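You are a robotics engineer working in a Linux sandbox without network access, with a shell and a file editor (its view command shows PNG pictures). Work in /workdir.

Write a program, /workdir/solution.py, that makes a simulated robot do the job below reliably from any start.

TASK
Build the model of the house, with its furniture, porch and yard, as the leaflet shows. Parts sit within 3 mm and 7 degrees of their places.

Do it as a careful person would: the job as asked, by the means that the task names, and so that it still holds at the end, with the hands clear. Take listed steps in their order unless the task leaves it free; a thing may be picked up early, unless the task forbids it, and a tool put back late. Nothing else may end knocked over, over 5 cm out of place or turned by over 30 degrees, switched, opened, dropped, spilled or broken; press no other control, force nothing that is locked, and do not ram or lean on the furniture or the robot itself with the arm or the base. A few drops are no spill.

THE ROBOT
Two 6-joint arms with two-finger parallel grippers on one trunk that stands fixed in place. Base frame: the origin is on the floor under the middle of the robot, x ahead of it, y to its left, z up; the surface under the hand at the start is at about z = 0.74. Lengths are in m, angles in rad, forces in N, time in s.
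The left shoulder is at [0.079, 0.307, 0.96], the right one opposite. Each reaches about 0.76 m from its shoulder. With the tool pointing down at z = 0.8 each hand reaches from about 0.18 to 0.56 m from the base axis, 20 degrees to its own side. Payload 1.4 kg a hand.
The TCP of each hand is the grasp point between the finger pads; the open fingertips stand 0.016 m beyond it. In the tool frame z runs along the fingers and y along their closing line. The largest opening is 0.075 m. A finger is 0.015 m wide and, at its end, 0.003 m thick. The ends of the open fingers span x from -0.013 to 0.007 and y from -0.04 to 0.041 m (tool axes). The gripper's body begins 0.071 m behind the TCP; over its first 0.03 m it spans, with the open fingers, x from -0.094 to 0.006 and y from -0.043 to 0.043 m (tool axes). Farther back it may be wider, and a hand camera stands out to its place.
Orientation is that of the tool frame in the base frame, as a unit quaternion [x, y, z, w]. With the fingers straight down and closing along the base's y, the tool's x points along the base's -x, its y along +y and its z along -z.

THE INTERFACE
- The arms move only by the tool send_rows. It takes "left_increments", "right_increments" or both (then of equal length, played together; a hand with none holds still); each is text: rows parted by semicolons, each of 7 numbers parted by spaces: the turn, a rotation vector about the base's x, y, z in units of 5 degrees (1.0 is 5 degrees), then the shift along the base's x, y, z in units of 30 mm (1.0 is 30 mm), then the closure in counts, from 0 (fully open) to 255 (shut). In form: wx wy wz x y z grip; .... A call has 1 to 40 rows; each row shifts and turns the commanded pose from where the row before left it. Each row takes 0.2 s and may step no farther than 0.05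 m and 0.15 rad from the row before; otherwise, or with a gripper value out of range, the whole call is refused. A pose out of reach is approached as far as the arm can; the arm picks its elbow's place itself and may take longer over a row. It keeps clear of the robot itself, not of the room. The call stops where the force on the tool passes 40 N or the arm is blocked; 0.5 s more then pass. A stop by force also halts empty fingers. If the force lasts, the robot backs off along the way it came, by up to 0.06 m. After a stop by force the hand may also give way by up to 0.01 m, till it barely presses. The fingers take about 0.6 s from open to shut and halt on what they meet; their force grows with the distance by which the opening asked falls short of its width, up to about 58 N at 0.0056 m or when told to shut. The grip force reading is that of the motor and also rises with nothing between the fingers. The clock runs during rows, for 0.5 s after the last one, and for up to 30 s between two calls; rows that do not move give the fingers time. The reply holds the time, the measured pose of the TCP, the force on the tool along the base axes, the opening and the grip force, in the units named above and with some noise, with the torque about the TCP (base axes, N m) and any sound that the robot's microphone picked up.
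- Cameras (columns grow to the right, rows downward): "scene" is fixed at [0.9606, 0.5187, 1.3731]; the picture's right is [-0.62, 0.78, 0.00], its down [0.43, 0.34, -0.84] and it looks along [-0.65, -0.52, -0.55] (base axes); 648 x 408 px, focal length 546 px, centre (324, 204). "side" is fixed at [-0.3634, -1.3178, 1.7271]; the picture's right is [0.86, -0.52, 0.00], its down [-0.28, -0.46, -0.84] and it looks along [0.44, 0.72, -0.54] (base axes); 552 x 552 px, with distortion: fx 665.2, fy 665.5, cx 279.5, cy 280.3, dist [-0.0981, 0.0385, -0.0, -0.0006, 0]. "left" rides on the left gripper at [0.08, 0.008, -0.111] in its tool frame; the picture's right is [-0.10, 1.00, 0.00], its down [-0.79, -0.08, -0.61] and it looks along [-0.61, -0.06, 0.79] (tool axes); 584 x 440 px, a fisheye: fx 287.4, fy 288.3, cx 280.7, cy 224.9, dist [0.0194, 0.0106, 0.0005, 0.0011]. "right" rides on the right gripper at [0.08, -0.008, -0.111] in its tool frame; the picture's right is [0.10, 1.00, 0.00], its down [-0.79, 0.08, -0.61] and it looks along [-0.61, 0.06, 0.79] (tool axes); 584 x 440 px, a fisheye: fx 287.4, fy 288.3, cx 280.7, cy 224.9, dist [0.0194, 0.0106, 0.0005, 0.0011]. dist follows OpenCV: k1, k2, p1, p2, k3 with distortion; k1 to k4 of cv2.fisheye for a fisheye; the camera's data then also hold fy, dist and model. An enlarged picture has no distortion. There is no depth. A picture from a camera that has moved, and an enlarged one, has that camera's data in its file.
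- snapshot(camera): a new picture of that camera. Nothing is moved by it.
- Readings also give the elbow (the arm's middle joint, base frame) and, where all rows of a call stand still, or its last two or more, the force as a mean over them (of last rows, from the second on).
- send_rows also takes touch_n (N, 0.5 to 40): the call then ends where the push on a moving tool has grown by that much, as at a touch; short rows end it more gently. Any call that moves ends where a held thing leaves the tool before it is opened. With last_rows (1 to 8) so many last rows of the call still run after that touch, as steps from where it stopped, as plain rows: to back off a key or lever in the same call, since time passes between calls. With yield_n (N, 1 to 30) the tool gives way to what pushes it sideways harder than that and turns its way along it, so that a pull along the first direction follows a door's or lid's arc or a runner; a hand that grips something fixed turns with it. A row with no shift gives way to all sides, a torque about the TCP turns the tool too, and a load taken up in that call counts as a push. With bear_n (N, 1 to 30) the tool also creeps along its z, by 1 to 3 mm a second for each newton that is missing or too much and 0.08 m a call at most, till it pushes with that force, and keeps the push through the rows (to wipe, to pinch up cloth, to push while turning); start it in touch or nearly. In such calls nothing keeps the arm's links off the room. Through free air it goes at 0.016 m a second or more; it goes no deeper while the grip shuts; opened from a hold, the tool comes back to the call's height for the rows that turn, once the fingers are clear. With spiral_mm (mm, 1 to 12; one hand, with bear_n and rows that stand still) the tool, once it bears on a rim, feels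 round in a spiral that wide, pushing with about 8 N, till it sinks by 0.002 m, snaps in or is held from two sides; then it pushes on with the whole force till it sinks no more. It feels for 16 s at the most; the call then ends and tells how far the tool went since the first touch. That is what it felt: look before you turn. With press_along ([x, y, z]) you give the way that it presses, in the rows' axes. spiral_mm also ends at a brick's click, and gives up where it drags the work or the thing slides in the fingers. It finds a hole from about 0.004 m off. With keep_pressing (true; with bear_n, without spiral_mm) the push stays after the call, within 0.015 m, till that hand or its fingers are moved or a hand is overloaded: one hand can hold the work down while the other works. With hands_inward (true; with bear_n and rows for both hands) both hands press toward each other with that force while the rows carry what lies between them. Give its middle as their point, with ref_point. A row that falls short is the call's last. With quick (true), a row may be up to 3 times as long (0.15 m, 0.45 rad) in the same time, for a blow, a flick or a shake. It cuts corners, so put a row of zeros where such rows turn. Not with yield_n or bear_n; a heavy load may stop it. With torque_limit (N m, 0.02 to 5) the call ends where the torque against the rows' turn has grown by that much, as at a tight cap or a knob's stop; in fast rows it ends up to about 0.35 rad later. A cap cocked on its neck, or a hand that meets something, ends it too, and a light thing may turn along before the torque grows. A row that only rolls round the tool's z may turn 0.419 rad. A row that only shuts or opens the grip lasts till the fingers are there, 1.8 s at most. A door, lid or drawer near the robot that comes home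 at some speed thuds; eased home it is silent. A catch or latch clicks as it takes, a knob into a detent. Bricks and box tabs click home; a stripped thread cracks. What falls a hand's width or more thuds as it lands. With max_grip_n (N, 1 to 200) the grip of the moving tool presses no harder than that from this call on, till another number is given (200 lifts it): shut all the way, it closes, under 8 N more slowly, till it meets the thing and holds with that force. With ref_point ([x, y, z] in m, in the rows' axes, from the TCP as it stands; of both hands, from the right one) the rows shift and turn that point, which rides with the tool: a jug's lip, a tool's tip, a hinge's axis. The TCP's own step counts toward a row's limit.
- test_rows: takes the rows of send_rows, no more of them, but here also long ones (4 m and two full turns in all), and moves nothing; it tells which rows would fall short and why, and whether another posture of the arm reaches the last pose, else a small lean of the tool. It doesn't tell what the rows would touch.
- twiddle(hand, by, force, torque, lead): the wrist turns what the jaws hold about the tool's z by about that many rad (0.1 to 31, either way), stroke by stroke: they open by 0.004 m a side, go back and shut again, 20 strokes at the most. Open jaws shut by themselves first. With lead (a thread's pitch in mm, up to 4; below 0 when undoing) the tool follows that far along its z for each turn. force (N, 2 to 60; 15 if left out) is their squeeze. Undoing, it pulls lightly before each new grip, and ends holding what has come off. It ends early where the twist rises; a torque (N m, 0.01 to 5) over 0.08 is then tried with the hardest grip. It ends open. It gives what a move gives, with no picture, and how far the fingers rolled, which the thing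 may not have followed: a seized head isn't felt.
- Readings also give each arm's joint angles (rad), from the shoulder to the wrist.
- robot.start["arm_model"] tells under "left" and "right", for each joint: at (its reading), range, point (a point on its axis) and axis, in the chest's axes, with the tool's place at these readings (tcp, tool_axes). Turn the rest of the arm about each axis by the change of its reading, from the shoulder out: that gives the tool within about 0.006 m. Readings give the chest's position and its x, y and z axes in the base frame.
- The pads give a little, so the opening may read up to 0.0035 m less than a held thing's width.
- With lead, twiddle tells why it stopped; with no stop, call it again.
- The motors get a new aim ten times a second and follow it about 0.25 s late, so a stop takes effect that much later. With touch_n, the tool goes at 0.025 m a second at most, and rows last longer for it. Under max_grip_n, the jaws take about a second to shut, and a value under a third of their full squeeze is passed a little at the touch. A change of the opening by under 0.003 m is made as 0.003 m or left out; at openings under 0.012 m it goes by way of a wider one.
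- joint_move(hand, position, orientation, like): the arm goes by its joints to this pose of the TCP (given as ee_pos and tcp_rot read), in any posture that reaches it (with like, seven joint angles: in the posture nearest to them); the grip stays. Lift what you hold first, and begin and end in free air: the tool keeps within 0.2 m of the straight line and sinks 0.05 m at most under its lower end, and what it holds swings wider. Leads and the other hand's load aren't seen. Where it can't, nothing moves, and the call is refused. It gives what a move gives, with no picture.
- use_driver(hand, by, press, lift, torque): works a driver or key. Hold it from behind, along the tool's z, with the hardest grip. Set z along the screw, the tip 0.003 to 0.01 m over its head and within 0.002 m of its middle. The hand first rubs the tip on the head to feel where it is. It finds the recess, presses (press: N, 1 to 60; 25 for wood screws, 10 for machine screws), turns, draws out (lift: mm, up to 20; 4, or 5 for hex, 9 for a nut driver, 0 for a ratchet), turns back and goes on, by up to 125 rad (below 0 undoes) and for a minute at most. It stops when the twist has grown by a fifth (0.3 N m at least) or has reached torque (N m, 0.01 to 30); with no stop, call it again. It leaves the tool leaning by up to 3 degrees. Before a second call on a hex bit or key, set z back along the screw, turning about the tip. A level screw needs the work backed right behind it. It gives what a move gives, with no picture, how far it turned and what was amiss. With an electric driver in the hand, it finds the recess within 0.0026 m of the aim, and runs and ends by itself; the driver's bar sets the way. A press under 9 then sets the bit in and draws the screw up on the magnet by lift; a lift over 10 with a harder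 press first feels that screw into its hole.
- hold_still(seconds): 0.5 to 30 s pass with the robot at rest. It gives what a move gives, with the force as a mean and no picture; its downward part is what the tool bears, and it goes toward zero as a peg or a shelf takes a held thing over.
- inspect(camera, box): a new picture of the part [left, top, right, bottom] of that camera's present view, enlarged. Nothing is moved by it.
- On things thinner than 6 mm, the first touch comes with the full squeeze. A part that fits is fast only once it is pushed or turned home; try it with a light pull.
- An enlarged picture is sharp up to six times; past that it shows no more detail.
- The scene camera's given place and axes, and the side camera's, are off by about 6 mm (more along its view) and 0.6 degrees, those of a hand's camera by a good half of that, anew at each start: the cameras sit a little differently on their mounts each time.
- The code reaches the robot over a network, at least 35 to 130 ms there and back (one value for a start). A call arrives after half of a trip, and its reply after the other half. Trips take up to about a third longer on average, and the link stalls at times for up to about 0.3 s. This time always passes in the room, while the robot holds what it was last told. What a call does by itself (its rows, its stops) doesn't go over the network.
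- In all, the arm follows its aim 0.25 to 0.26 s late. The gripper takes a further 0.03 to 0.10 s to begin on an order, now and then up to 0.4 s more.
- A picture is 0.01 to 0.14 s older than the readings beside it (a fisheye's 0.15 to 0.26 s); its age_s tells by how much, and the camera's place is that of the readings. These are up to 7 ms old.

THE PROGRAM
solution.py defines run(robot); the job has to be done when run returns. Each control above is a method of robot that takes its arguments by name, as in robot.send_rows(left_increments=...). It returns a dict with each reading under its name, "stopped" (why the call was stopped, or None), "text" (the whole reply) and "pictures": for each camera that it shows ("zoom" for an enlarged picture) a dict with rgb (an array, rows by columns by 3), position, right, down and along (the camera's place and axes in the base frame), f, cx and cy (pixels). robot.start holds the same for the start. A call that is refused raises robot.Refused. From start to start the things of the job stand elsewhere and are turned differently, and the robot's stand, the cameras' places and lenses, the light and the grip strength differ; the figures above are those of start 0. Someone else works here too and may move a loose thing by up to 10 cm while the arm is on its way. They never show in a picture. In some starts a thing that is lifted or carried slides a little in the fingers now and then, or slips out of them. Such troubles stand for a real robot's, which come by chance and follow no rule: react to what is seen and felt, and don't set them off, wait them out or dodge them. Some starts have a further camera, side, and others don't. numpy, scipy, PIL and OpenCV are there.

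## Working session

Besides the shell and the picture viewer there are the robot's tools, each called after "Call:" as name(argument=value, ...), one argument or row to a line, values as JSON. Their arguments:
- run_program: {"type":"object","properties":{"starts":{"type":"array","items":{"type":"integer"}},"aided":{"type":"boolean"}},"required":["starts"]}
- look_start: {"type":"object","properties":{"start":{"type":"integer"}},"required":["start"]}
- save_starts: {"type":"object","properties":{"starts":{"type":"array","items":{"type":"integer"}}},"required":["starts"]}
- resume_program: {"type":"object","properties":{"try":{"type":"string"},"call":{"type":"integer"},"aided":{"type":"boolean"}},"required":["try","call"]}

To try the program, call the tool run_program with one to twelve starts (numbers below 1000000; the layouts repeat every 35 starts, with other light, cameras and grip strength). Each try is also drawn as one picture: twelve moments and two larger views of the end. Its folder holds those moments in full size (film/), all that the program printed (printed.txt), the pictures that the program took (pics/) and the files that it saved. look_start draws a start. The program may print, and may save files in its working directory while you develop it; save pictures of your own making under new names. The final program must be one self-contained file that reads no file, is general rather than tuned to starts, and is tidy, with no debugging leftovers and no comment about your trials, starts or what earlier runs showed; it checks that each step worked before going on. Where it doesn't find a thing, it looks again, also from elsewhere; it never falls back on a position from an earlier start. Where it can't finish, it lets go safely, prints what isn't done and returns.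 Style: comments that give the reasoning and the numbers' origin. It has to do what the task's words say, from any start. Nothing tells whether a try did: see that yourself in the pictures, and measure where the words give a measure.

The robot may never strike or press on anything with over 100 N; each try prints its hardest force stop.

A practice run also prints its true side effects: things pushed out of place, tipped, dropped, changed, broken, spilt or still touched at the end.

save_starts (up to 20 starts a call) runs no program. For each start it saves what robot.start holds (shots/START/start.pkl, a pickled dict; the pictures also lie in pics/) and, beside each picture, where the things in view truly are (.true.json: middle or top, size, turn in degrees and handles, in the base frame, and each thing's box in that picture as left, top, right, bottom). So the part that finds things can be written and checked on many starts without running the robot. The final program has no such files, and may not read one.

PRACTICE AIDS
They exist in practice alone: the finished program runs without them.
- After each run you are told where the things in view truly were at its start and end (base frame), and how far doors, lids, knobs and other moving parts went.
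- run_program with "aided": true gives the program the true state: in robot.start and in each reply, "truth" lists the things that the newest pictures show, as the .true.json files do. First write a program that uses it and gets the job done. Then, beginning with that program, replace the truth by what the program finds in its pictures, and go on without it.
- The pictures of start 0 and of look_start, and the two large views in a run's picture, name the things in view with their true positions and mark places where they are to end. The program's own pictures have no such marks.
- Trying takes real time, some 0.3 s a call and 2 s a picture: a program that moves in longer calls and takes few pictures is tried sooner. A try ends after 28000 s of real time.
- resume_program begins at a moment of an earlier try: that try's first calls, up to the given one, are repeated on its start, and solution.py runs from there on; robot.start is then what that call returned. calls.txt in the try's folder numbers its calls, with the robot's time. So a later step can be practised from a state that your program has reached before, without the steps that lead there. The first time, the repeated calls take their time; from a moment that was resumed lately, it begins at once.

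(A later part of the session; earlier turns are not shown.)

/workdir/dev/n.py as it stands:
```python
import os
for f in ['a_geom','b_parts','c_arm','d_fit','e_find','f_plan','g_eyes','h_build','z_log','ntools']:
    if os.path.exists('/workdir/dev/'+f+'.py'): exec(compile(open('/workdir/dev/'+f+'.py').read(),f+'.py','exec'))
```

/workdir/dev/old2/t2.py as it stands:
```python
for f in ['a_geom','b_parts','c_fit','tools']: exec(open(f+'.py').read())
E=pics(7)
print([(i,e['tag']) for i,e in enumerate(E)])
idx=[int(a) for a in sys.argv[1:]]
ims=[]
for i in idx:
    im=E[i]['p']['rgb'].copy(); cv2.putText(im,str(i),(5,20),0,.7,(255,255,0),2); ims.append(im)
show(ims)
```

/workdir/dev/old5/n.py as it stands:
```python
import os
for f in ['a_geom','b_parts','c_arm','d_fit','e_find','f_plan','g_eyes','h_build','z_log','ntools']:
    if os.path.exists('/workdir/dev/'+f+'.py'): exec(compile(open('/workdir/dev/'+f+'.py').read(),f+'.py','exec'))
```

```bash
cd /workdir/dev; cat g_eyes.py
```

```text
# ----------------------------------------------------------------------------------------------
# The scene: what is known of the room, and the looking that keeps it up to date. Its frame is
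# the robot's, except that it is tied to the lawn base, to which the arms are calibrated.
# ----------------------------------------------------------------------------------------------

TOP = Body(Shape([box(3000, 3000, (700, TABLE_TOP / MM))]), np.eye(4))
MAT_TOP, LAWN_TOP = TABLE_TOP + MAT * MM, TABLE_TOP + (MAT + LAWN) * MM
# Until the kit has been looked over, the hands keep above all of it and short of the leaflet.
UNSEEN_KIT = Body(Shape([box(3000, 3000, (700, 865))]), np.eye(4))
UNSEEN_LEAFLET = Body(Shape([box((530, 900), 3000, (700, 1100))]), np.eye(4))
WORKSPACE = np.array([(0.16, -0.62), (0.7, 0.56)])  # the part of the table that the hands can reach
# How far things may be off when a picture is fitted: what lies flat, what is seated, what is loose.
FLAT, SEATED, LOOSE = spread((0.02, 0.02, 0.1), (0.3, 0.3, 0.05)), spread(0.3, 0.3), spread(1.5, 1.5)


def level(T, z):
    return at(T[0, 3] / MM, T[1, 3] / MM, z / MM, np.arctan2(T[1, 0], T[0, 0]) / DEG)


class Scene:
    def __init__(self, robot):
        self.robot, self.lenses = robot, robot.start['pictures']
        self.arms = left, right = Arm(robot, 'left'), Arm(robot, 'right')
        left.other, right.other = right, left
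        self.forget()

    def forget(self):
        """All parts exist from the start, though it isn't known where."""
        for arm in self.arms:
            arm.forget()
        self.tray, self.base = Part(TRAY), Part(BASE)
        self.parts, self.seats = [self.base] + [Part(kind) for kind, _, _ in STEPS], []
        for kind, under, T in STEPS:
            self.seats.append(Seat(kind, T, next(part for part in self.parts if part.kind is under), GATES.get(kind),
                                   next((seat for seat in self.seats if seat.kind is under), None)))
        self.doubts, self.leaflet, self.unseen = {}, UNSEEN_LEAFLET, [UNSEEN_KIT]
        self.overview = None  # the fixed camera's last whole view

    @property
    def things(self):
        """All whose place is known. What sits on a lost part has gone with it."""
        return [thing for thing in (TOP, self.tray, *self.parts) if not any(body.lost for body in thing.lineage())]

    @property
    def missing(self):
        return sorted((part for part in self.parts if part.lost), key=lambda part: -part.shape.radius)

    @property
    def doubtful(self):
        """The things that didn't show where they should, or may have been pushed."""
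        return [thing for thing in self.things if thing in self.doubts]

    def riders(self, part):
        """The part and all that sits on it."""
        return [rider for rider in self.parts if part in rider.lineage() and (rider is part or not rider.lost)]

    def whole(self, part):
        """The part and all that sits on it as one kind, to be searched for."""
        pieces = [(inv(part.T) @ rider.T, rider.shape) for rider in self.riders(part) if rider is not part]
        if not pieces:
            return part.kind
        solids = [Solid(apply(T, solid.corners) / MM, solid.colour) for T, shape in pieces for solid in shape.solids]
        lines = [np.r_[apply(T, line[:2]), line[2:] @ T[:3, :3].T]
                 for T, shape in [(np.eye(4), part.shape), *pieces] for line in shape.edges[shape.painted]]
        return Kind(part.kind.name, Shape(part.shape.solids + solids, lines, part.shape.patches), 1, [])

    def sitter(self, seat):
        return next((part for part in self.things if part.parent is seat.parent and part.kind is seat.kind and seat.holds(part)), None)

    def place(self, part, T):
        """Take note of where a part stands: in a seat, or loose."""
        if part is self.base and not self.tray.lost:
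            T = self.tray.T @ level(inv(self.tray.T) @ T, LAWN * MM)
        part.attach(None, T)
        part.attach(next((seat.parent for seat in self.seats if seat.kind is part.kind and seat.parent in self.things and seat.holds(part)), None))
        part.lost = False
        for rider in self.riders(part):
            self.doubts.pop(rider, None)

    def obstacles(self, *but):
        bodies = [thing for thing in self.things if thing not in but] + [self.leaflet, *self.unseen]
        if self.base.placed and (self.base.lost or self.base in self.doubts):
            # The house may stand anywhere within 10 cm of where it stood.
            top = max(rider.corners[:, 2].max() for rider in self.riders(self.base))
            bodies.append(Body(Shape([box(460, 400, (700, top / MM))]), level(self.base.T, 0)))
        return bodies

    def own_bodies(self):
        """The robot as it stands at this moment."""
        return TRUNK + [Body(body.shape, body.local, body.parent) for arm in self.arms for body in (*arm.links, arm.hand)]

    def go(self, arm, goal):
        """Go to these joint angles through free air."""
        for q in route(arm, goal, self.obstacles(arm.load) + arm.other.bodies()):
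            arm.trail.append(arm.q)
            arm.follow([q])
        arm.free_lag = arm.lag

    def park(self, arm):
        if not arm.parked:
            self.go(arm, PARKED)

    def travel(self, arm, goal):
        """As go, but the other arm makes way if it has to."""
        ahead = np.linspace(arm.q, goal, 12)[1:]
        if not (arm.other.load or arm.other.parked):
            if arm.clearance(ahead, WIDEST, arm.other.bodies(), arm.cargo).min() > MARGIN:
                with contextlib.suppress(NoWay):
                    return self.go(arm, goal)
            self.park(arm.other)
        return self.go(arm, goal)

    def face(self, arms, target, eyes, subject=None, others=(), bearing=CLEAR_VIEW):
        """Turn the camera of one of these arms to target, from another side than these eyes. That arm, or None.

        subject is a body that should show well. others are in the way besides the things.
        """
        choices = []
        for arm in arms:
            obstacles = self.obstacles(arm.load) + list(others) + (arm.other.bodies() if arm.other.load else [])
            q = viewpoints(arm, target, (0.24, 0.3, 0.37), obstacles, bearing)
            if len(q):
                cameras = arm.cameras(q)
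                sight = unit(target - cameras[:, :3, 3])
                novelty = np.min([np.full(len(q), 1.2)] + [angle(sight, unit(target - eye[:3, 3])) + 0.3 * angle(cameras[:, :3, 0], eye[:3, 0])
                                                           for eye in eyes], 0)
                # From 35 degrees off the vertical, tops and sides show about equally well.
                worth = (novelty - (angle(sight, -Z) - 35 * DEG) ** 2 - 0.1 * length((q - arm.q) * LEVERS)
                         - length(target - cameras[:, :3, 3]) - 2 * bool(arm.load))
                # The robot's platform must not stand between, nor close beside the line of sight.
                lines = target - sight[:, None] * np.linspace(0.03, 0.24, 8)[:, None]
                worth -= 3 * (gaps(lines, 0, TRUNK).min(1) < 0.015)
                best = np.argsort(-worth)
                best = best[np.unique(np.round(cameras[best, :3, 3] / 0.03), axis=0, return_index=True)[1]]
                choices += [(worth[i], arm, q[i], cameras[i, :3, 3]) for i in best]
        choices = sorted(choices, key=lambda choice: -choice[0])[:60]
        if subject:
            # What the last view tells least is how far along it, across the table, a thing is.
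            blind = unit((target - eyes[-1][:3, 3]) * (1, 1, 0.2)) if eyes else Z
            screens = [thing for thing in self.things if getattr(thing, 'kind', None) is not subject.kind or not subject.near(thing)]
            screens += TRUNK + [body for body in others if not isinstance(body, Keepout)]
            choices.sort(key=lambda choice: -0.5 * choice[0] - np.log(1 + telling(choice[3], subject, screens, blind)))
        for _, arm, q, _ in choices[:3]:
            try:
                self.travel(arm, q)
                return arm
            except NoWay:
                continue
        return None

    def pictures(self, arms, points=None, border=0.03):
        """New views from these hands, enlarged to the points and a border round them if that shows more."""
        replies = []
        for arm in arms:
            arm.update()
            frame = None if points is None else View(self.lenses[arm.name], arm.camera).frame(points, border)
            replies.append(self.robot.inspect(camera=arm.name, box=frame) if frame else self.robot.snapshot(camera=arm.name))
        return [View(*reply['pictures'].values(), arm.camera, self.own_bodies()) for arm, reply in zip(arms, replies)]

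    def steady(self, view):
        """The prior of a camera that was fitted to the base before, and has not moved."""
        return view.camera.local, spread(0.4, 2, view.eye - self.base.middle)

    def overlook(self, points):
        """An enlarged view of these points from the fixed camera; none if that can't be fitted to what stands there."""
        frame = self.overview.frame(points, 0.04)
        reply = self.robot.inspect(camera='scene', box=frame) if frame else self.robot.snapshot(camera='scene')
        view = View(*reply['pictures'].values(), Body(FAR_FIELD, self.overview.camera.local), [*self.own_bodies(), self.leaflet])
        standing = [thing for thing in self.things[1:] if not any(thing is arm.load for arm in self.arms)]
        if self.locate(view, standing, self.steady(view), 6 * MM) < SHOWN:
            return []
        self.overview.camera = view.camera
        return [view]

    def refit(self, views, part, doubt):
        """Fit a part that may be this far off to views whose cameras are known. Its support."""
        things = self.things
        for view in views:
            view.claim([thing for thing in things[1:] if thing is not part], things)
        return best_fit([(view, part) for view in views], things, part, doubt) if views else UNTOLD

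    def face_about(self, views, part):
        """Turn a part that has a front round, if it shows better so; says whether. What is alike both ways cancels out."""
        if len(part.kind.turns) > 1 or part is self.base or len(self.riders(part)) > 1:
            return False
        T, results = part.local, []
        for part.local in (T, T @ at(yaw=180)):
            matches = fit([(view, part) for view in views], self.things, {part: (part.local, LOOSE)}, 2 * MM)[0]
            results.append((sum(m.support() - UNTOLD * m.count for m in matches), part.local))
        turned = results[1][0] > results[0][0] + 3
        part.local = results[1][1] if turned else T
        return turned

    def locate(self, view, bodies, prior, reach):
        """Fit a camera to known bodies; their support. If that is poor, it may be off by more than its prior has it."""
        camera, things, pairs = view.camera, self.things, [(view, body) for body in bodies]
        view.claim([], [])
        matches = fit(pairs, things, {camera: prior}, reach)[0]
        T, plain = camera.local, support(matches)
        if matches and plain < PLAIN:
            camera.local = prior[0]
            shown = best_fit([(view, m.body) for m in matches], things, camera, prior[1] + spread(0.2, 1.2))
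            if shown > max(plain + 0.04, SHOWN):
                return shown
            camera.local = T
        return plain

    def measure(self, views, subject=None, doubt=None, keep=(), reach=3 * MM):
        """Fit the hands' cameras, a subject and all else that shows to new views. Says whether the subject showed.

        The arms learn from it. Bystanders may give a little, but only those in keep stay so; if they
        don't show where they should, they are noted as doubtful.
        """
        arms, things = [arm for arm in self.arms if any(view.camera is arm.camera for view in views)], self.things
        bystanders = [thing for thing in things[1:] if thing is not subject and self.doubts.keys().isdisjoint(thing.lineage())]
        priors = {thing: (thing.local, FLAT if thing in (self.tray, self.base) else SEATED if thing.seated else LOOSE) for thing in bystanders}
        priors |= {view.camera: self.steady(view) for view in views} | {arm.camera: arm.calibration.predict()[:2] for arm in arms}
        # First the cameras, so that it is known which edges are the bystanders'.
        for view in views:
            self.locate(view, bystanders, priors[view.camera], reach)
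        matches, covariances = fit(list(itertools.product(views, bystanders)), things, priors, 2.5 * MM)
        if subject:
            priors[subject] = subject.local, doubt
            self.refit(views, subject, doubt)
            matches, covariances = fit([(m.view, m.body) for m in matches] + [(view, subject) for view in views], things, priors, 1.5 * MM)
        shown = not subject or support(matches, subject) > subject.bar
        self.doubts |= {thing: support(matches, thing) for thing in bystanders if thing is not self.tray and support(matches, thing) < thing.alarm}
        sound = shown and not (self.base in bystanders and self.base in self.doubts)
        for body, (local, _) in priors.items():
            if not (shown if body is subject else sound) or (body in bystanders and body not in (self.tray, self.base, *keep)):
                body.local = local
        for arm in arms if sound else ():
            arm.calibration.learn(arm.camera.local, covariances[arm.camera])
        return shown

    def look_over(self, places, views, part=None):
        """Add a view of each of these places to views; enlarged, if it is for the sake of a part."""
        for place in places:
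            arm = self.face(self.arms, place, [view.camera.T for view in views[-3:]], part)
            if arm:
                views += self.pictures([arm], part.corners if part else None, 0.06)
                self.measure(views[-1:], reach=6 * MM)
        return views

    # ---- The first look round ----

    def search_base(self, view, seeds=None):
        """The base's score and pose as one view has it, with the camera up to some degrees off."""
        search = Search([view], [TOP])
        if seeds is None:
            seeds = search.seeds(BASE, BASE.rests[:1], grid(BASE.shape, (0.2, -0.3), (0.6, 0.2)) + Z * MAT * MM)
        return search.best(BASE.shape, seeds, six((2, 2, 3), 8), 8 * MM)

    def set_base(self, rough):
        """The fixed camera knows its place better than a raw hand does: if it agrees, it sets the frame."""
        score, T = self.search_base(self.overview)
        agrees = score > FOUND and np.all(np.abs(difference(T, rough)) < six(12, 70))
        self.place(self.base, level(T if agrees else rough, LAWN_TOP))
        if agrees:
            self.overview.camera.local = self.base.T @ inv(T) @ self.overview.camera.local

    def sees_base(self, views, reach):
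        """Measure while the base is all that is known, and so fixes the frame. Says whether it showed."""
        T, self.base.alarm = self.base.T, SHOWN
        self.measure(views, reach=reach)
        self.base.local, self.base.alarm = T, GONE
        return self.doubts.pop(self.base, None) is None

    def calibrate(self, arm):
        """Views of the base from all round, until five have taught the arm where it truly is."""
        eyes, good = [], []
        while len(good) < 5:
            known = not self.base.lost
            if len(eyes) > 11 or not self.face([arm], self.base.middle if known else np.array([0.37, -0.06, LAWN_TOP]), eyes):
                raise Trouble(f'the {arm.name} hand cannot see the lawn base')
            view, = self.pictures([arm])
            camera, doubt, _ = arm.calibration.predict()
            eyes.append(camera)
            score, T = self.search_base(view, camera @ inv(scattered(camera, 2 * doubt, 2500)) @ self.base.T if good else None)
            if score > FOUND:
                if not known:
                    self.set_base(T)
                view.camera.local = self.base.T @ inv(T) @ camera
                if self.sees_base([view], 2.5 * MM):
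                    good.append(view)
        return good

    def measure_fingers(self, arm):
        """The camera's mount is off by up to a centimetre; its own fingers, narrow and wide, tell how."""
        given, eyes, results = arm.hand.local, [], []
        doubt = spread(0.4, (3, 3, 6))
        # The dark fingers show best against the lawn.
        while len(eyes) < 4 and self.face([arm], self.base.middle, eyes, bearing=BEHIND_FINGERS):
            eyes.append(arm.camera.T)
            camera, hand, pairs = Body(FIELD, np.eye(4)), Body(Shape(finger_solids(14, 7)), given), []
            for opening in (0.014, WIDEST):
                arm.open(opening)
                fingers = Shape(finger_solids(arm.opening / MM, 7))
                view, = self.pictures([arm], apply(arm.hand.T, fingers.corners[fingers.corners[:, 2] > -0.03]), 0.015)
                view.camera, view.blockers = camera, [Body(RAIL, np.eye(4), hand)]
                pairs.append((view, Body(fingers, np.eye(4), hand)))
            results.append((best_fit(pairs, [], hand, doubt), hand.local))
            if results[-1][0] > 0.9 * PLAIN:
                break
        arm.hand.local = max(results + [(1.1 * GONE, given)], key=lambda result: result[0])[1]

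    def find_tray(self, views):
        """The mat lies lengthwise before the robot, under the base."""
        search = Search(views, self.things)
        seeds = pose(p=self.base.T[:3, 3] - Z * LAWN * MM) @ lattice(np.arange(-90, 91, 9), np.arange(-120, 121, 9), np.arange(-15, 16, 1.5))
        scatter = six((0.01, 0.01, 0.8), (5, 5, 0.1))
        _, T = search.best(LOADED_TRAY, seeds, scatter, 6 * MM)
        # Its many parallel edges leave false fits a few millimetres beside the true one.
        beside = T @ at((0, 5, -5, 0, 0), (0, 0, 0, 5, -5))
        score, T = search.polish(LOADED_TRAY, beside, np.diag(scatter ** 2), 3 * MM)
        if score < FOUND / 2:
            raise Trouble('the mat is not to be seen')
        self.tray.local, self.tray.shape, self.tray.lost = T, LOADED_TRAY, False
        self.leaflet = Body(leaflet_shape(110), at(205, 0, -MAT), self.tray)

    def find_leaflet(self, views):
        """If it can't be made out, the hands go on keeping off all the room where it might stand."""
        seeds = self.leaflet.T @ lattice(np.arange(-15, 50, 10), np.arange(-150, 151, 10), np.arange(-10, 11, 2)) @ SHEET_LEAN
        score, T = Search(views, self.things).best(SHEET, seeds, six((0.01, 0.5, 1), (6, 6, 1)), 7 * MM)
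        if score > FOUND:
            self.leaflet = Body(leaflet_shape(10), level(T, TABLE_TOP))

    def tour(self, views):
        """Views of both ends of the mat and of the table beyond them."""
        for side in (-1, 1):
            places = np.array([(-60, 250, 30), (110, 250, 30), (-60, 400, 0), (90, 400, 0), (200, 400, 0)]) * (1, side, 1) * MM
            self.look_over(apply(self.tray.T, places), views)
        return views

    def check_holders(self, views):
        """Tell which of the missing parts stand in the holders."""
        missing, search = self.missing, Search(views, self.things)
        worth = np.zeros((len(SLOTS), len(missing)))
        for row, (kinds, local) in zip(worth, SLOTS):
            for kind in kinds:
                part = Part(kind, local, self.tray)
                # The score knows the colours; the support has every window's edge.
                row[[kind is other.kind for other in missing]] = (search.score(kind.shape, part.T[None], 1.2 * MM)[0] + support(
                    [Matches(view, part, self.things, 1.5 * MM) for view in views], part))
        for i, j in zip(*linear_sum_assignment(-worth)):
            if worth[i, j] > SHOWN + FOUND / 2:
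                self.place(missing[j], self.tray.T @ SLOTS[i][1])

    def survey(self):
        picture = self.robot.snapshot(camera='scene')['pictures']['scene']
        self.overview, views = View(picture, Body(FAR_FIELD, camera_pose(picture)), self.own_bodies()), []
        for arm in self.arms:
            self.park(arm.other)
            views += self.calibrate(arm)
            self.measure_fingers(arm)
        # Both arms have learnt from the same base only if the first still finds it in its place.
        if not (self.face(self.arms[:1], self.base.middle, []) and self.sees_base(self.pictures(self.arms[:1]), 5 * MM)):
            raise Trouble('the lawn base was moved')
        self.find_tray(views)
        self.tour(views)
        # The first views were taken with the arms still poorly known; fit all of them once more, together.
        priors = {view.camera: (view.camera.local, spread(0.3, 2.5)) for view in views} | {self.tray: (self.tray.local, 25 * FLAT)}
        fit(list(itertools.product(views, (self.base, self.tray))), self.things, priors, 3 * MM)
        self.find_leaflet(views)
        self.check_holders(views)
        self.tray.shape = TRAY.shape
        self.believe(self.find_missing(views, self.missing, WORKSPACE, MAT_TOP + 4 * MM))
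        self.unseen = []

    # ---- Finding parts ----

    def confirm(self, part):
        """Some close looks at where a part is thought to be, to measure it afresh. Says whether it is there."""
        views, before = self.look_over([part.middle] * (3 if part.seated else 2), [], part), part.T
        others = [thing for thing in self.things if part not in thing.lineage()]
        score, T = Search(views, others).near(self.whole(part), before, not part.seated and part is not self.base) if views else (0, before)
        there, part.score = score > LIKELY, score
        if part.seated and not part.lost:
            # In the house a part may be hidden or in deep shade. So it stays unless its edges are missing, or show better elsewhere.
            stays, local = self.refit(views, part, part.play), part.local
            part.attach(part.parent, T)
            if not there or self.refit(views, part, SEATED) < stays + 0.08:
                part.local, there = local, stays > GONE + 0.04
            T = part.T
        part.lost = not there
        if there:
            if part in self.doubts and length(apply(T, part.shape.corners) - apply(before, part.shape.corners)).max() < 2 * MM:
                part.alarm = min(part.alarm, self.doubts[part] - 0.03)  # a false alarm: this part just shows poorly
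            self.place(part, T)
            if self.face_about(views, part):
                self.place(part, part.T)
            part.searches = 0
        return there

    def find_missing(self, views, parts, area, highest=np.inf):
        """Search these views for some missing parts, between two corners of the table and no higher than this.

        Upright comes before lying, and the likeliest places first. Each find is to get a closer look. One that
        stays faint may be a mere likeness, so the search goes on; those are returned as (score, part, pose).
        """
        search, hunches = Search(views, self.things), []
        upright, lying = slice(1), slice(1, None)
        for rests, some in (*itertools.product((upright, lying), (slice(700), slice(700, 3500))), (upright, slice(3500, 8000))):
            guesses = {}
            for part in [part for part in parts if part.lost and (rests is upright or part is not self.base)]:
                kind = self.whole(part)
                places = grid(kind.shape, *area)
                places = places[(search.ground(places) < highest) & (gaps(places + Z * 0.02, 0, [self.leaflet]) > 0)]
                places = search.likely(kind.shape, places)[some]
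                score, T = search.find(kind, kind.rests[rests], places) if len(places) else (0, None)
                if score < FOUND or np.any((T[:2, 3] < WORKSPACE[0]) | (T[:2, 3] > WORKSPACE[1])):
                    continue
                if score > SURE and not part.placed:
                    self.place(part, T)
                    self.doubts[part] = 1
                    search.add(part)
                else:
                    guesses[score] = part, T
            for _, (part, T) in sorted(guesses.items(), reverse=True):
                was = part.parent, part.local, True
                part.attach(None, T)
                there = search.sound(part.shape, T[None])[0] > 0.5 and self.confirm(part)
                if there and part.score > SURE:
                    for rider in self.riders(part):
                        search.add(rider)
                else:
                    hunches += [(part.score, part, part.T)] * bool(there)
                    part.parent, part.local, part.lost = was
        return hunches

    def believe(self, hunches):
        """A part that shows plainly nowhere is taken to be where it showed best."""
        for score, part, T in sorted(hunches, key=lambda hunch: -hunch[0]):
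            if part.lost and Search([], self.things).sound(part.shape, T[None])[0] > 0.5:
                self.place(part, T)
                part.score = score

    def seek(self):
        """Look for the missing parts round where they were last, then all over the table."""
        self.unseen, hunches = [UNSEEN_KIT], []
        try:
            for arm in self.arms:
                self.park(arm)
            for part in self.missing:
                part.searches += 1
                if part.placed and part.lost:
                    middle = np.r_[part.middle[:2], MAT_TOP].clip((*WORKSPACE[0], 0), (*WORKSPACE[1], 1))
                    # Things are moved by up to 10 cm, and bounce about as far.
                    views = self.look_over(middle + np.array([(1, 1, 0), (-1, -1, 0), (1, -1, 0), (-1, 1, 0)]) * 0.04, [])
                    hunches += self.find_missing(views, [part], middle[:2] + np.array([[-0.14], [0.14]]))
            if self.missing:
                views = self.tour(self.look_over(apply(self.tray.T, np.array([(0, -100, 0), (0, 100, 0)] * 2) * MM), []))
                hunches += self.find_missing(views, self.missing, WORKSPACE)
        finally:
            self.unseen = []
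        self.believe(hunches)
        for part in self.missing:
            if part.seated:  # it is nowhere else, so it is still in its seat and only shows poorly
                self.place(part, part.T)
                part.alarm = 0

    def inspect(self):
        """Look the house over from all round. What doesn't show where it should, or shows better elsewhere, is doubted."""
        house = self.riders(self.base)[1:]
        views = self.look_over([np.mean([part.middle for part in house], 0)] * 5, [])
        for part in house if self.base not in self.doubts else ():
            local, best = part.local, self.refit(views, part, part.play)
            part.local = local
            plain = support(fit([(view, part) for view in views], self.things, {part: (local, SEATED)}, 1.2 * MM)[0])
            if plain < SHOWN:
                part.local = local
            if plain < part.alarm + 0.04 or best > max(plain + 0.07, SHOWN):
                self.doubts[part] = 1
```

```bash
cd /workdir/dev; cat d_fit.py; cat c3.py t2.py
```

```text
# ----------------------------------------------------------------------------------------------
# Measuring: the edges of known shapes are fitted to the pictures. Cameras and things are
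# adjusted together, so what counts (a part against its hole) doesn't rest on the arm's readings.
# ----------------------------------------------------------------------------------------------

# A body's support, the share of its edges that are found, is about 0.7 where it is and 0.25 where it isn't.
PLAIN, SHOWN, UNTOLD, GONE = 0.62, 0.47, 0.42, 0.31
FAINT = {SOFA: 0.41}  # in place of SHOWN: it has rounded edges, and much the colour of the table


def direction(steps):
    """Which of eight directions these steps in a picture have."""
    return np.round(np.arctan2(steps[..., 1], steps[..., 0]) * 8 / np.pi).astype(int) % 8


class View:
    """A picture, the Body that stands for its camera (x right, y down, z along), and what blocks it."""

    def __init__(self, picture, camera, blockers=()):
        self.camera, self.blockers = camera, list(blockers)
        self.rgb = np.asarray(picture['rgb'])
        self.size = np.array(self.rgb.shape[1::-1])
        self.f = np.array([picture['f'], picture.get('fy', picture['f'])], float)
        self.centre = np.array([picture['cx'], picture['cy']], float) - 0.5
        self.lens, self.dist = picture.get('model'), picture.get('dist')
        self.claim([], [])

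    def image(self):
        return cv2.GaussianBlur(self.rgb.astype(np.float32), (0, 0), 0.8)

    @property
    def eye(self):
        return self.camera.T[:3, 3]

    def pixels(self, rays):
        """Directions in the camera's axes to pixels."""
        x, y, z = np.moveaxis(rays, -1, 0)
        if self.lens == 'fisheye':
            r = np.sqrt(x * x + y * y) + 1e-12
            a = np.arctan2(r, z)
            gain = a / r * np.polyval([*self.dist[::-1], 1], a * a)
            x, y = x * gain, y * gain
        else:
            x, y = x / np.maximum(z, 1e-6), y / np.maximum(z, 1e-6)
            if self.lens:
                k1, k2, p1, p2, k3 = self.dist
                r2 = np.minimum(x * x + y * y, 1.0)
                gain = 1 + r2 * (k1 + r2 * (k2 + r2 * k3))
                x, y = x * gain + 2 * p1 * x * y + p2 * (r2 + 2 * x * x), y * gain + p1 * (r2 + 2 * y * y) + 2 * p2 * x * y
        return np.stack([x * self.f[0] + self.centre[0], y * self.f[1] + self.centre[1]], -1)

    def project(self, points):
        return self.pixels(apply(inv(self.camera.T), points))

    def rays(self, pixels):
        """Pixels to unit directions in the base frame."""
        xy = (pixels - self.centre) / self.f
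        if self.lens == 'fisheye':
            a = r = length(xy)[..., None] + 1e-12
            for _ in range(5):
                a = r / np.polyval([*self.dist[::-1], 1], a * a)
            local = np.concatenate([xy / r * np.sin(a), np.cos(a)], -1)
        else:
            local = np.concatenate([xy, np.ones_like(xy[..., :1])], -1)
            for _ in range(4 if self.lens else 0):
                local[..., :2] += (pixels - self.pixels(local)) / self.f
        return unit(local) @ self.camera.T[:3, :3].T

    def inside(self, pixels, margin=2):
        u, v = np.moveaxis(pixels, -1, 0)
        ok = (u >= margin) & (v >= margin) & (u <= self.size[0] - 1 - margin) & (v <= self.size[1] - 1 - margin)
        if self.lens == 'fisheye':  # its corners are black beyond about 315 px
            ok &= (u - self.centre[0]) ** 2 + (v - self.centre[1]) ** 2 < 305 ** 2
        return ok

    def frame(self, points, border):
        """The square to enlarge so as to show these points, or None if the whole picture does as well."""
        pixels = self.project(points)
        low, high = pixels.min(0), pixels.max(0)
        side = max((high - low).max() + 2 * border * self.f[0] / length(points - self.eye).mean(), self.size[0] / 6)
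        corner = np.clip((low + high - side) / 2, 0, self.size - side)
        return [int(v) for v in (*corner, *(corner + side))] if side < 0.7 * self.size[1] else None

    def sample(self, pixels):
        flat = pixels.reshape(len(pixels), -1, 2).astype(np.float32)
        colours = cv2.remap(self.image, flat, None, cv2.INTER_LINEAR, borderMode=cv2.BORDER_REPLICATE)
        return colours.reshape(*pixels.shape[:-1], 3)

    def depth(self, rays, others):
        """How far these rays get before they meet the other bodies or the robot."""
        return cast([*others, *self.blockers], self.eye, rays)

    def shows(self, points, others):
        ok = self.inside(self.project(points))
        sight = points[ok] - self.eye
        ok[ok] = self.depth(unit(sight), others) > length(sight) - 0.3 * MM
        return ok

    def edges_of(self, body, others, spacing=6):
        """The edge points of a body that this view should show, every so many pixels, and the steps between them."""
        eye = apply(inv(body.T), self.eye)
        pixel = max(length(eye - body.shape.middle), 0.08) / self.f[0]
        spacing = max(spacing * pixel, 0.5 * MM, body.shape.radius / 60)
        points, along = body.shape.seen_edges(eye, spacing)
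        ok = self.shows(apply(body.T, points), [other for other in others if other is not body])
        return points[ok], along[ok] * spacing

    def claim(self, bodies, others, anew=True):
        """Mark the edges of these bodies with their directions: they are no sign of any other body."""
        if anew:
            self.claimers, self.claims = [], np.zeros(self.size[::-1], np.uint8)
        for body in bodies:
            self.claimers.append(body)
            points, steps = self.edges_of(body, others)
            ends = self.project(apply(body.T, np.stack([points - 0.7 * steps, points + 0.7 * steps], 1)))
            width = int(max(4, 1.1 * MM * self.f[0] / length(body.middle - self.eye)))
            directions = direction(ends[:, 1] - ends[:, 0])
            for k in np.unique(directions):
                cv2.polylines(self.claims, list(np.int32(16 * ends[directions == k])), False, int(k) + 1, width, shift=4)

    def claimed(self, pixels, directions):
        u, v = np.moveaxis((pixels + 0.5).clip(0, self.size - 1).astype(int), -1, 0)
        marks = self.claims[v, u]
        return (marks > 0) & ((marks - directions) % 8 <= 2)


class Matches:
    """For each visible edge point of a body, the strongest steps of colour within reach across it."""

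    def __init__(self, view, body, others, reach, spacing=6):
        self.view, self.body = view, body
        self.points, along = view.edges_of(body, others, spacing)
        self.count = len(self.points)
        if not self.count:
            return
        T = inv(view.camera.T) @ body.T
        sight = apply(T, self.points)
        ray = unit(sight)
        self.across = unit(np.cross(ray, along @ T[:3, :3].T))
        # Pixels per radian across the edge, so that all below is in pixels for any lens.
        place = view.pixels(ray)
        tangent = unit(view.pixels(ray + 1e-4 * np.cross(self.across, ray)) - place)
        normal = np.c_[-tangent[:, 1], tangent[:, 0]]
        self.scale = ((view.pixels(ray + 1e-4 * self.across) - place) * normal).sum(1) / 1e-4
        self.density = np.abs(self.scale) / length(sight)  # pixels per metre
        span, side = (int(np.clip(np.ceil(size * np.median(self.density)), *limits)) for size, limits in ((reach, (3, 60)), (MM, (2, 9))))
        grid = (place[:, None, None] + np.arange(-span - side, span + side + 1)[:, None, None] * normal[:, None, None]
                + np.array([-2, 0, 2])[:, None] * tangent[:, None, None])
        profile = view.sample(grid).mean(2)

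        def steps(over, shift=0):
            before, here, after = (profile[:, side + shift + k:][:, :2 * span + 1] for k in (-over, 0, over))
            # Steps in dark places count for more, as they do for the eye.
            return length(after - before) / np.sqrt((here.mean(2) + 40) / 160)

        left, mid, right = (steps(1, shift) / 2 for shift in (-1, 0, 1))
        # The mortar lines make steps too, but a millimetre off them both sides are alike.
        peak = np.where((mid > left) & (mid >= right), np.minimum(mid, steps(side) / 4), 0)
        if body not in view.claimers:
            claimed = view.claimed(grid[:, side:-side, 1], direction(tangent)[:, None])
            peak[claimed] = 0
            self.count -= claimed[:, span].sum()
        best = np.argsort(-peak, axis=1)[:, :4 + span // 12]
        left, mid, right, peak = (np.take_along_axis(v, best, 1) for v in (left, mid, right, peak))
        self.offsets = best - span + 0.5 * (left - right) / np.minimum(left - 2 * mid + right, -1e-6)
        self.strength = peak ** 2 / (peak ** 2 + 8.0 ** 2) * (peak / (peak.max(1, keepdims=True) + 1e-6)) ** 0.7

    def terms(self, blur):
        """Each point's distance from its likely step, in blurs; its weight; its place; the distance's gradient."""
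        camera = self.view.camera.T
        world = apply(self.body.T, self.points)
        sight = world - camera[..., None, :3, 3]
        blur = np.maximum(blur * self.density, 1.0)
        normal = self.across @ camera[..., :3, :3].swapaxes(-1, -2) * (self.scale / length(sight) / blur)[..., None]
        gap = (sight * normal).sum(-1)[..., None] - self.offsets / blur[:, None]
        share = self.strength * np.exp(-0.5 * gap ** 2)
        total = share.sum(-1)
        return (share * gap).sum(-1) / (total + 1e-9), total / (total + 0.2), world, normal

    def support(self):
        """How many of the edge points have a clear step right on them."""
        return min(self.terms(0.4 * MM)[1].sum(), self.count) if self.count else 0.0


def adjust(matches, priors, blurs):
    """Gauss-Newton over the bodies in priors, {body: (pose, covariance)} in their parents' frames.

    Returns their new covariances.
    """
    slot = {body: slice(6 * i, 6 * i + 6) for i, body in enumerate(priors)}
    for blur in blurs:
        H, g = np.zeros((6 * len(slot),) * 2), np.zeros(6 * len(slot))
        for body, (T, covariance) in priors.items():
            H[slot[body], slot[body]] = np.linalg.inv(covariance)
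            g[slot[body]] = np.linalg.solve(covariance, difference(body.local, T))
        frames = {body: (body.T[:3, 3], body.parent.T[:3, :3] if body.parent else np.eye(3)) for body in slot}
        for m in matches:
            residual, weight, world, normal = m.terms(blur)
            # A point is good to half a blur. Neighbours share their errors, so no more than 60 count.
            w = 2 * np.sqrt(weight * min(1, 60 / m.count))
            J = np.zeros((len(world), len(g)))
            for sign, moved in ((1, m.body), (-1, m.view.camera)):
                for body in frames.keys() & moved.lineage():
                    origin, axes = frames[body]
                    J[:, slot[body]] += np.c_[np.cross(world - origin, normal) @ axes, normal @ axes] * (sign * w[:, None])
            H += J.T @ J
            g += J.T @ (residual * w)
        step = -np.linalg.solve(H, g)
        for body in slot:
            body.local = nudged(body.local, step[slot[body]])
    covariance = np.linalg.inv(H)
    return {body: covariance[slot[body], slot[body]] for body in slot}


def fit(pairs, others, priors, reach):
    """Fit each (view, body), searching ever nearer. Returns the last matches and the covariances."""
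    for reach in np.geomspace(reach, 1.2 * MM, max(2, int(np.log2(reach / (0.6 * MM)) + 0.7))):
        matches = [m for m in (Matches(view, body, others, reach) for view, body in pairs) if m.count > 3]
        pairs = [(m.view, m.body) for m in matches]
        covariances = adjust(matches, priors, np.geomspace(reach / 2, reach / 5, 4))
    return matches, covariances


def support(matches, body=None):
    """The share of the edge points (of this body) that were found. A mere handful leaves it untold."""
    own = [m for m in matches if body in (None, m.body)]
    return (sum(m.support() for m in own) + 20 * UNTOLD) / (sum(m.count for m in own) + 20)


def distinct(shape, poses, apart, count):
    """The first so many poses that differ from all before them by more than apart."""
    corners = apply(poses, np.array([shape.low, shape.high, (shape.low[0], shape.high[1], shape.low[2])]))
    kept, free = [], np.ones(len(poses), bool)
    while free.any() and len(kept) < count:
        kept.append(free.argmax())
        free &= length(corners - corners[kept[-1]]).max(1) > apart
    return poses[kept]


def best_fit(pairs, others, body, covariance):
    """Fit a body that may be off by this much, or, if it doesn't show plainly there, by more. Its support.

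    Parallel edges leave false fits beside the true one, so the fits start from the likeliest of many poses.
    """
    shape, T, results = body.shape, body.local, []
    for doubt in (covariance, 6 * covariance):
        body.local, poses = T, scattered(T, doubt, 1000)
        reach = max(5 * MM, np.percentile(length(apply(poses, shape.corners) - apply(T, shape.corners)).max(1), 80))
        matches = [m for m in (Matches(view, seen, others, reach, 14) for view, seen in pairs) if m.count > 3]
        for blur, count in ((reach / 6, 50), (reach / 10, 5)):
            body.local = poses
            votes = sum((m.terms(blur)[1].sum(-1) for m in matches), np.zeros(len(poses)))
            best = distinct(shape, poses[np.argsort(-votes)], 2 * MM, count)
            poses = np.concatenate([scattered(start, doubt / 12, 14) for start in best])
        for body.local, reach in ((T, 1.2 * MM), *((start, 2.5 * MM) for start in (T, *best))):
            shown = support(fit(pairs, others, {body: (T, doubt)}, reach)[0])
            # Of two fits that show about equally well, the nearer one is the likelier.
            off = difference(body.local, T)
            results.append((shown - 0.02 * np.sqrt(off @ np.linalg.solve(covariance, off)), shown, body.local))
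        _, shown, body.local = max(results, key=lambda result: result[0])
        if shown > PLAIN:
            break
    return shown
exec(open('n.py').read())
# zoomed overlay round the subject: c3.py RUN m...
F=glob.glob('/workdir/runs/%s*'%sys.argv[1])[0]; ims=[]; R=int(os.environ.get('R',80)); S=float(os.environ.get('S',2.5))
for n in sys.argv[2:]:
    sc,a=load(F,'m%03d'%int(n)); sc.measure(*a); p=a[1]
    for v in a[0]:
        px=v.project(p.T[:3,3][None])[0]; crop=(px[0]-R,px[1]-R,px[0]+R,px[1]+R)
        ims.append(label(draw(v,sc.things[1:],sc.things,scale=S,sp=4,crop=crop,gain=1.3,col=(0,255,255)),n))
        if os.environ.get('RAW'): ims.append(draw(v,[],scale=S,crop=crop,gain=1.3))
show(ims,int(os.environ.get('C',4)))
exec(open('n.py').read())
# draw the views of some measurements with the things as then believed
F=glob.glob('/workdir/runs/%s*'%sys.argv[1])[0]; ims=[]; sc_=float(os.environ.get('S',.7))
for n in sys.argv[2:]:
    sc,a=load(F,'m%03d'%int(n))
    if os.environ.get('FIT'): sc.measure(*a)
    for v in a[0]: ims.append(label(draw(v,[] if os.environ.get('RAW') else sc.things[1:],sc.things,scale=sc_,sp=7),n))
show(ims,int(os.environ.get('C',3)))
```

```bash
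cd /workdir/dev; C=3 S=.8 python3 t2.py 033_start81 99 101 102 103 && cp /workdir/v/a.png /workdir/v/a1.png; RAW=1 C=3 S=.8 python3 t2.py 033_start81 99 101 102 103; cat /workdir/runs/033_start81/printed.txt | head -20; ls /workdir/runs/033_start81
```

```text
TROUBLE c553 step 12 things are not as they were round the place of the tree
TROUBLE c640 step 5 the fingers missed the short brick wall
TROUBLE c655 step 5 no grasp brings the short brick wall to its place
TROUBLE c655 step 5 no grasp brings the short brick wall to its place
TROUBLE c655 step 5 no grasp brings the short brick wall to its place
TROUBLE c698 step 5 no grasp brings the short brick wall to its place
TROUBLE c698 step 5 no grasp brings the short brick wall to its place
TROUBLE c698 step 5 no grasp brings the short brick wall to its place
TROUBLE c720 step 5 no grasp brings the short brick wall to its place
TROUBLE c720 step 5 no grasp brings the short brick wall to its place
TROUBLE c720 step 5 no grasp brings the short brick wall to its place
TROUBLE c750 step 5 no grasp brings the short brick wall to its place
TROUBLE c750 step 5 no grasp brings the short brick wall to its place
TROUBLE c750 step 5 no grasp brings the short brick wall to its place
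TROUBLE c775 step 5 no grasp brings the short brick wall to its place
TROUBLE c775 step 5 no grasp brings the short brick wall to its place
TROUBLE c775 step 5 no grasp brings the short brick wall to its place
seated 8 worst [4.2 8.3] confirms 16
time 1628 calls 791 mem 413
calls.txt
film
film.png
log.txt
pics
printed.txt
rec
solution.py
```

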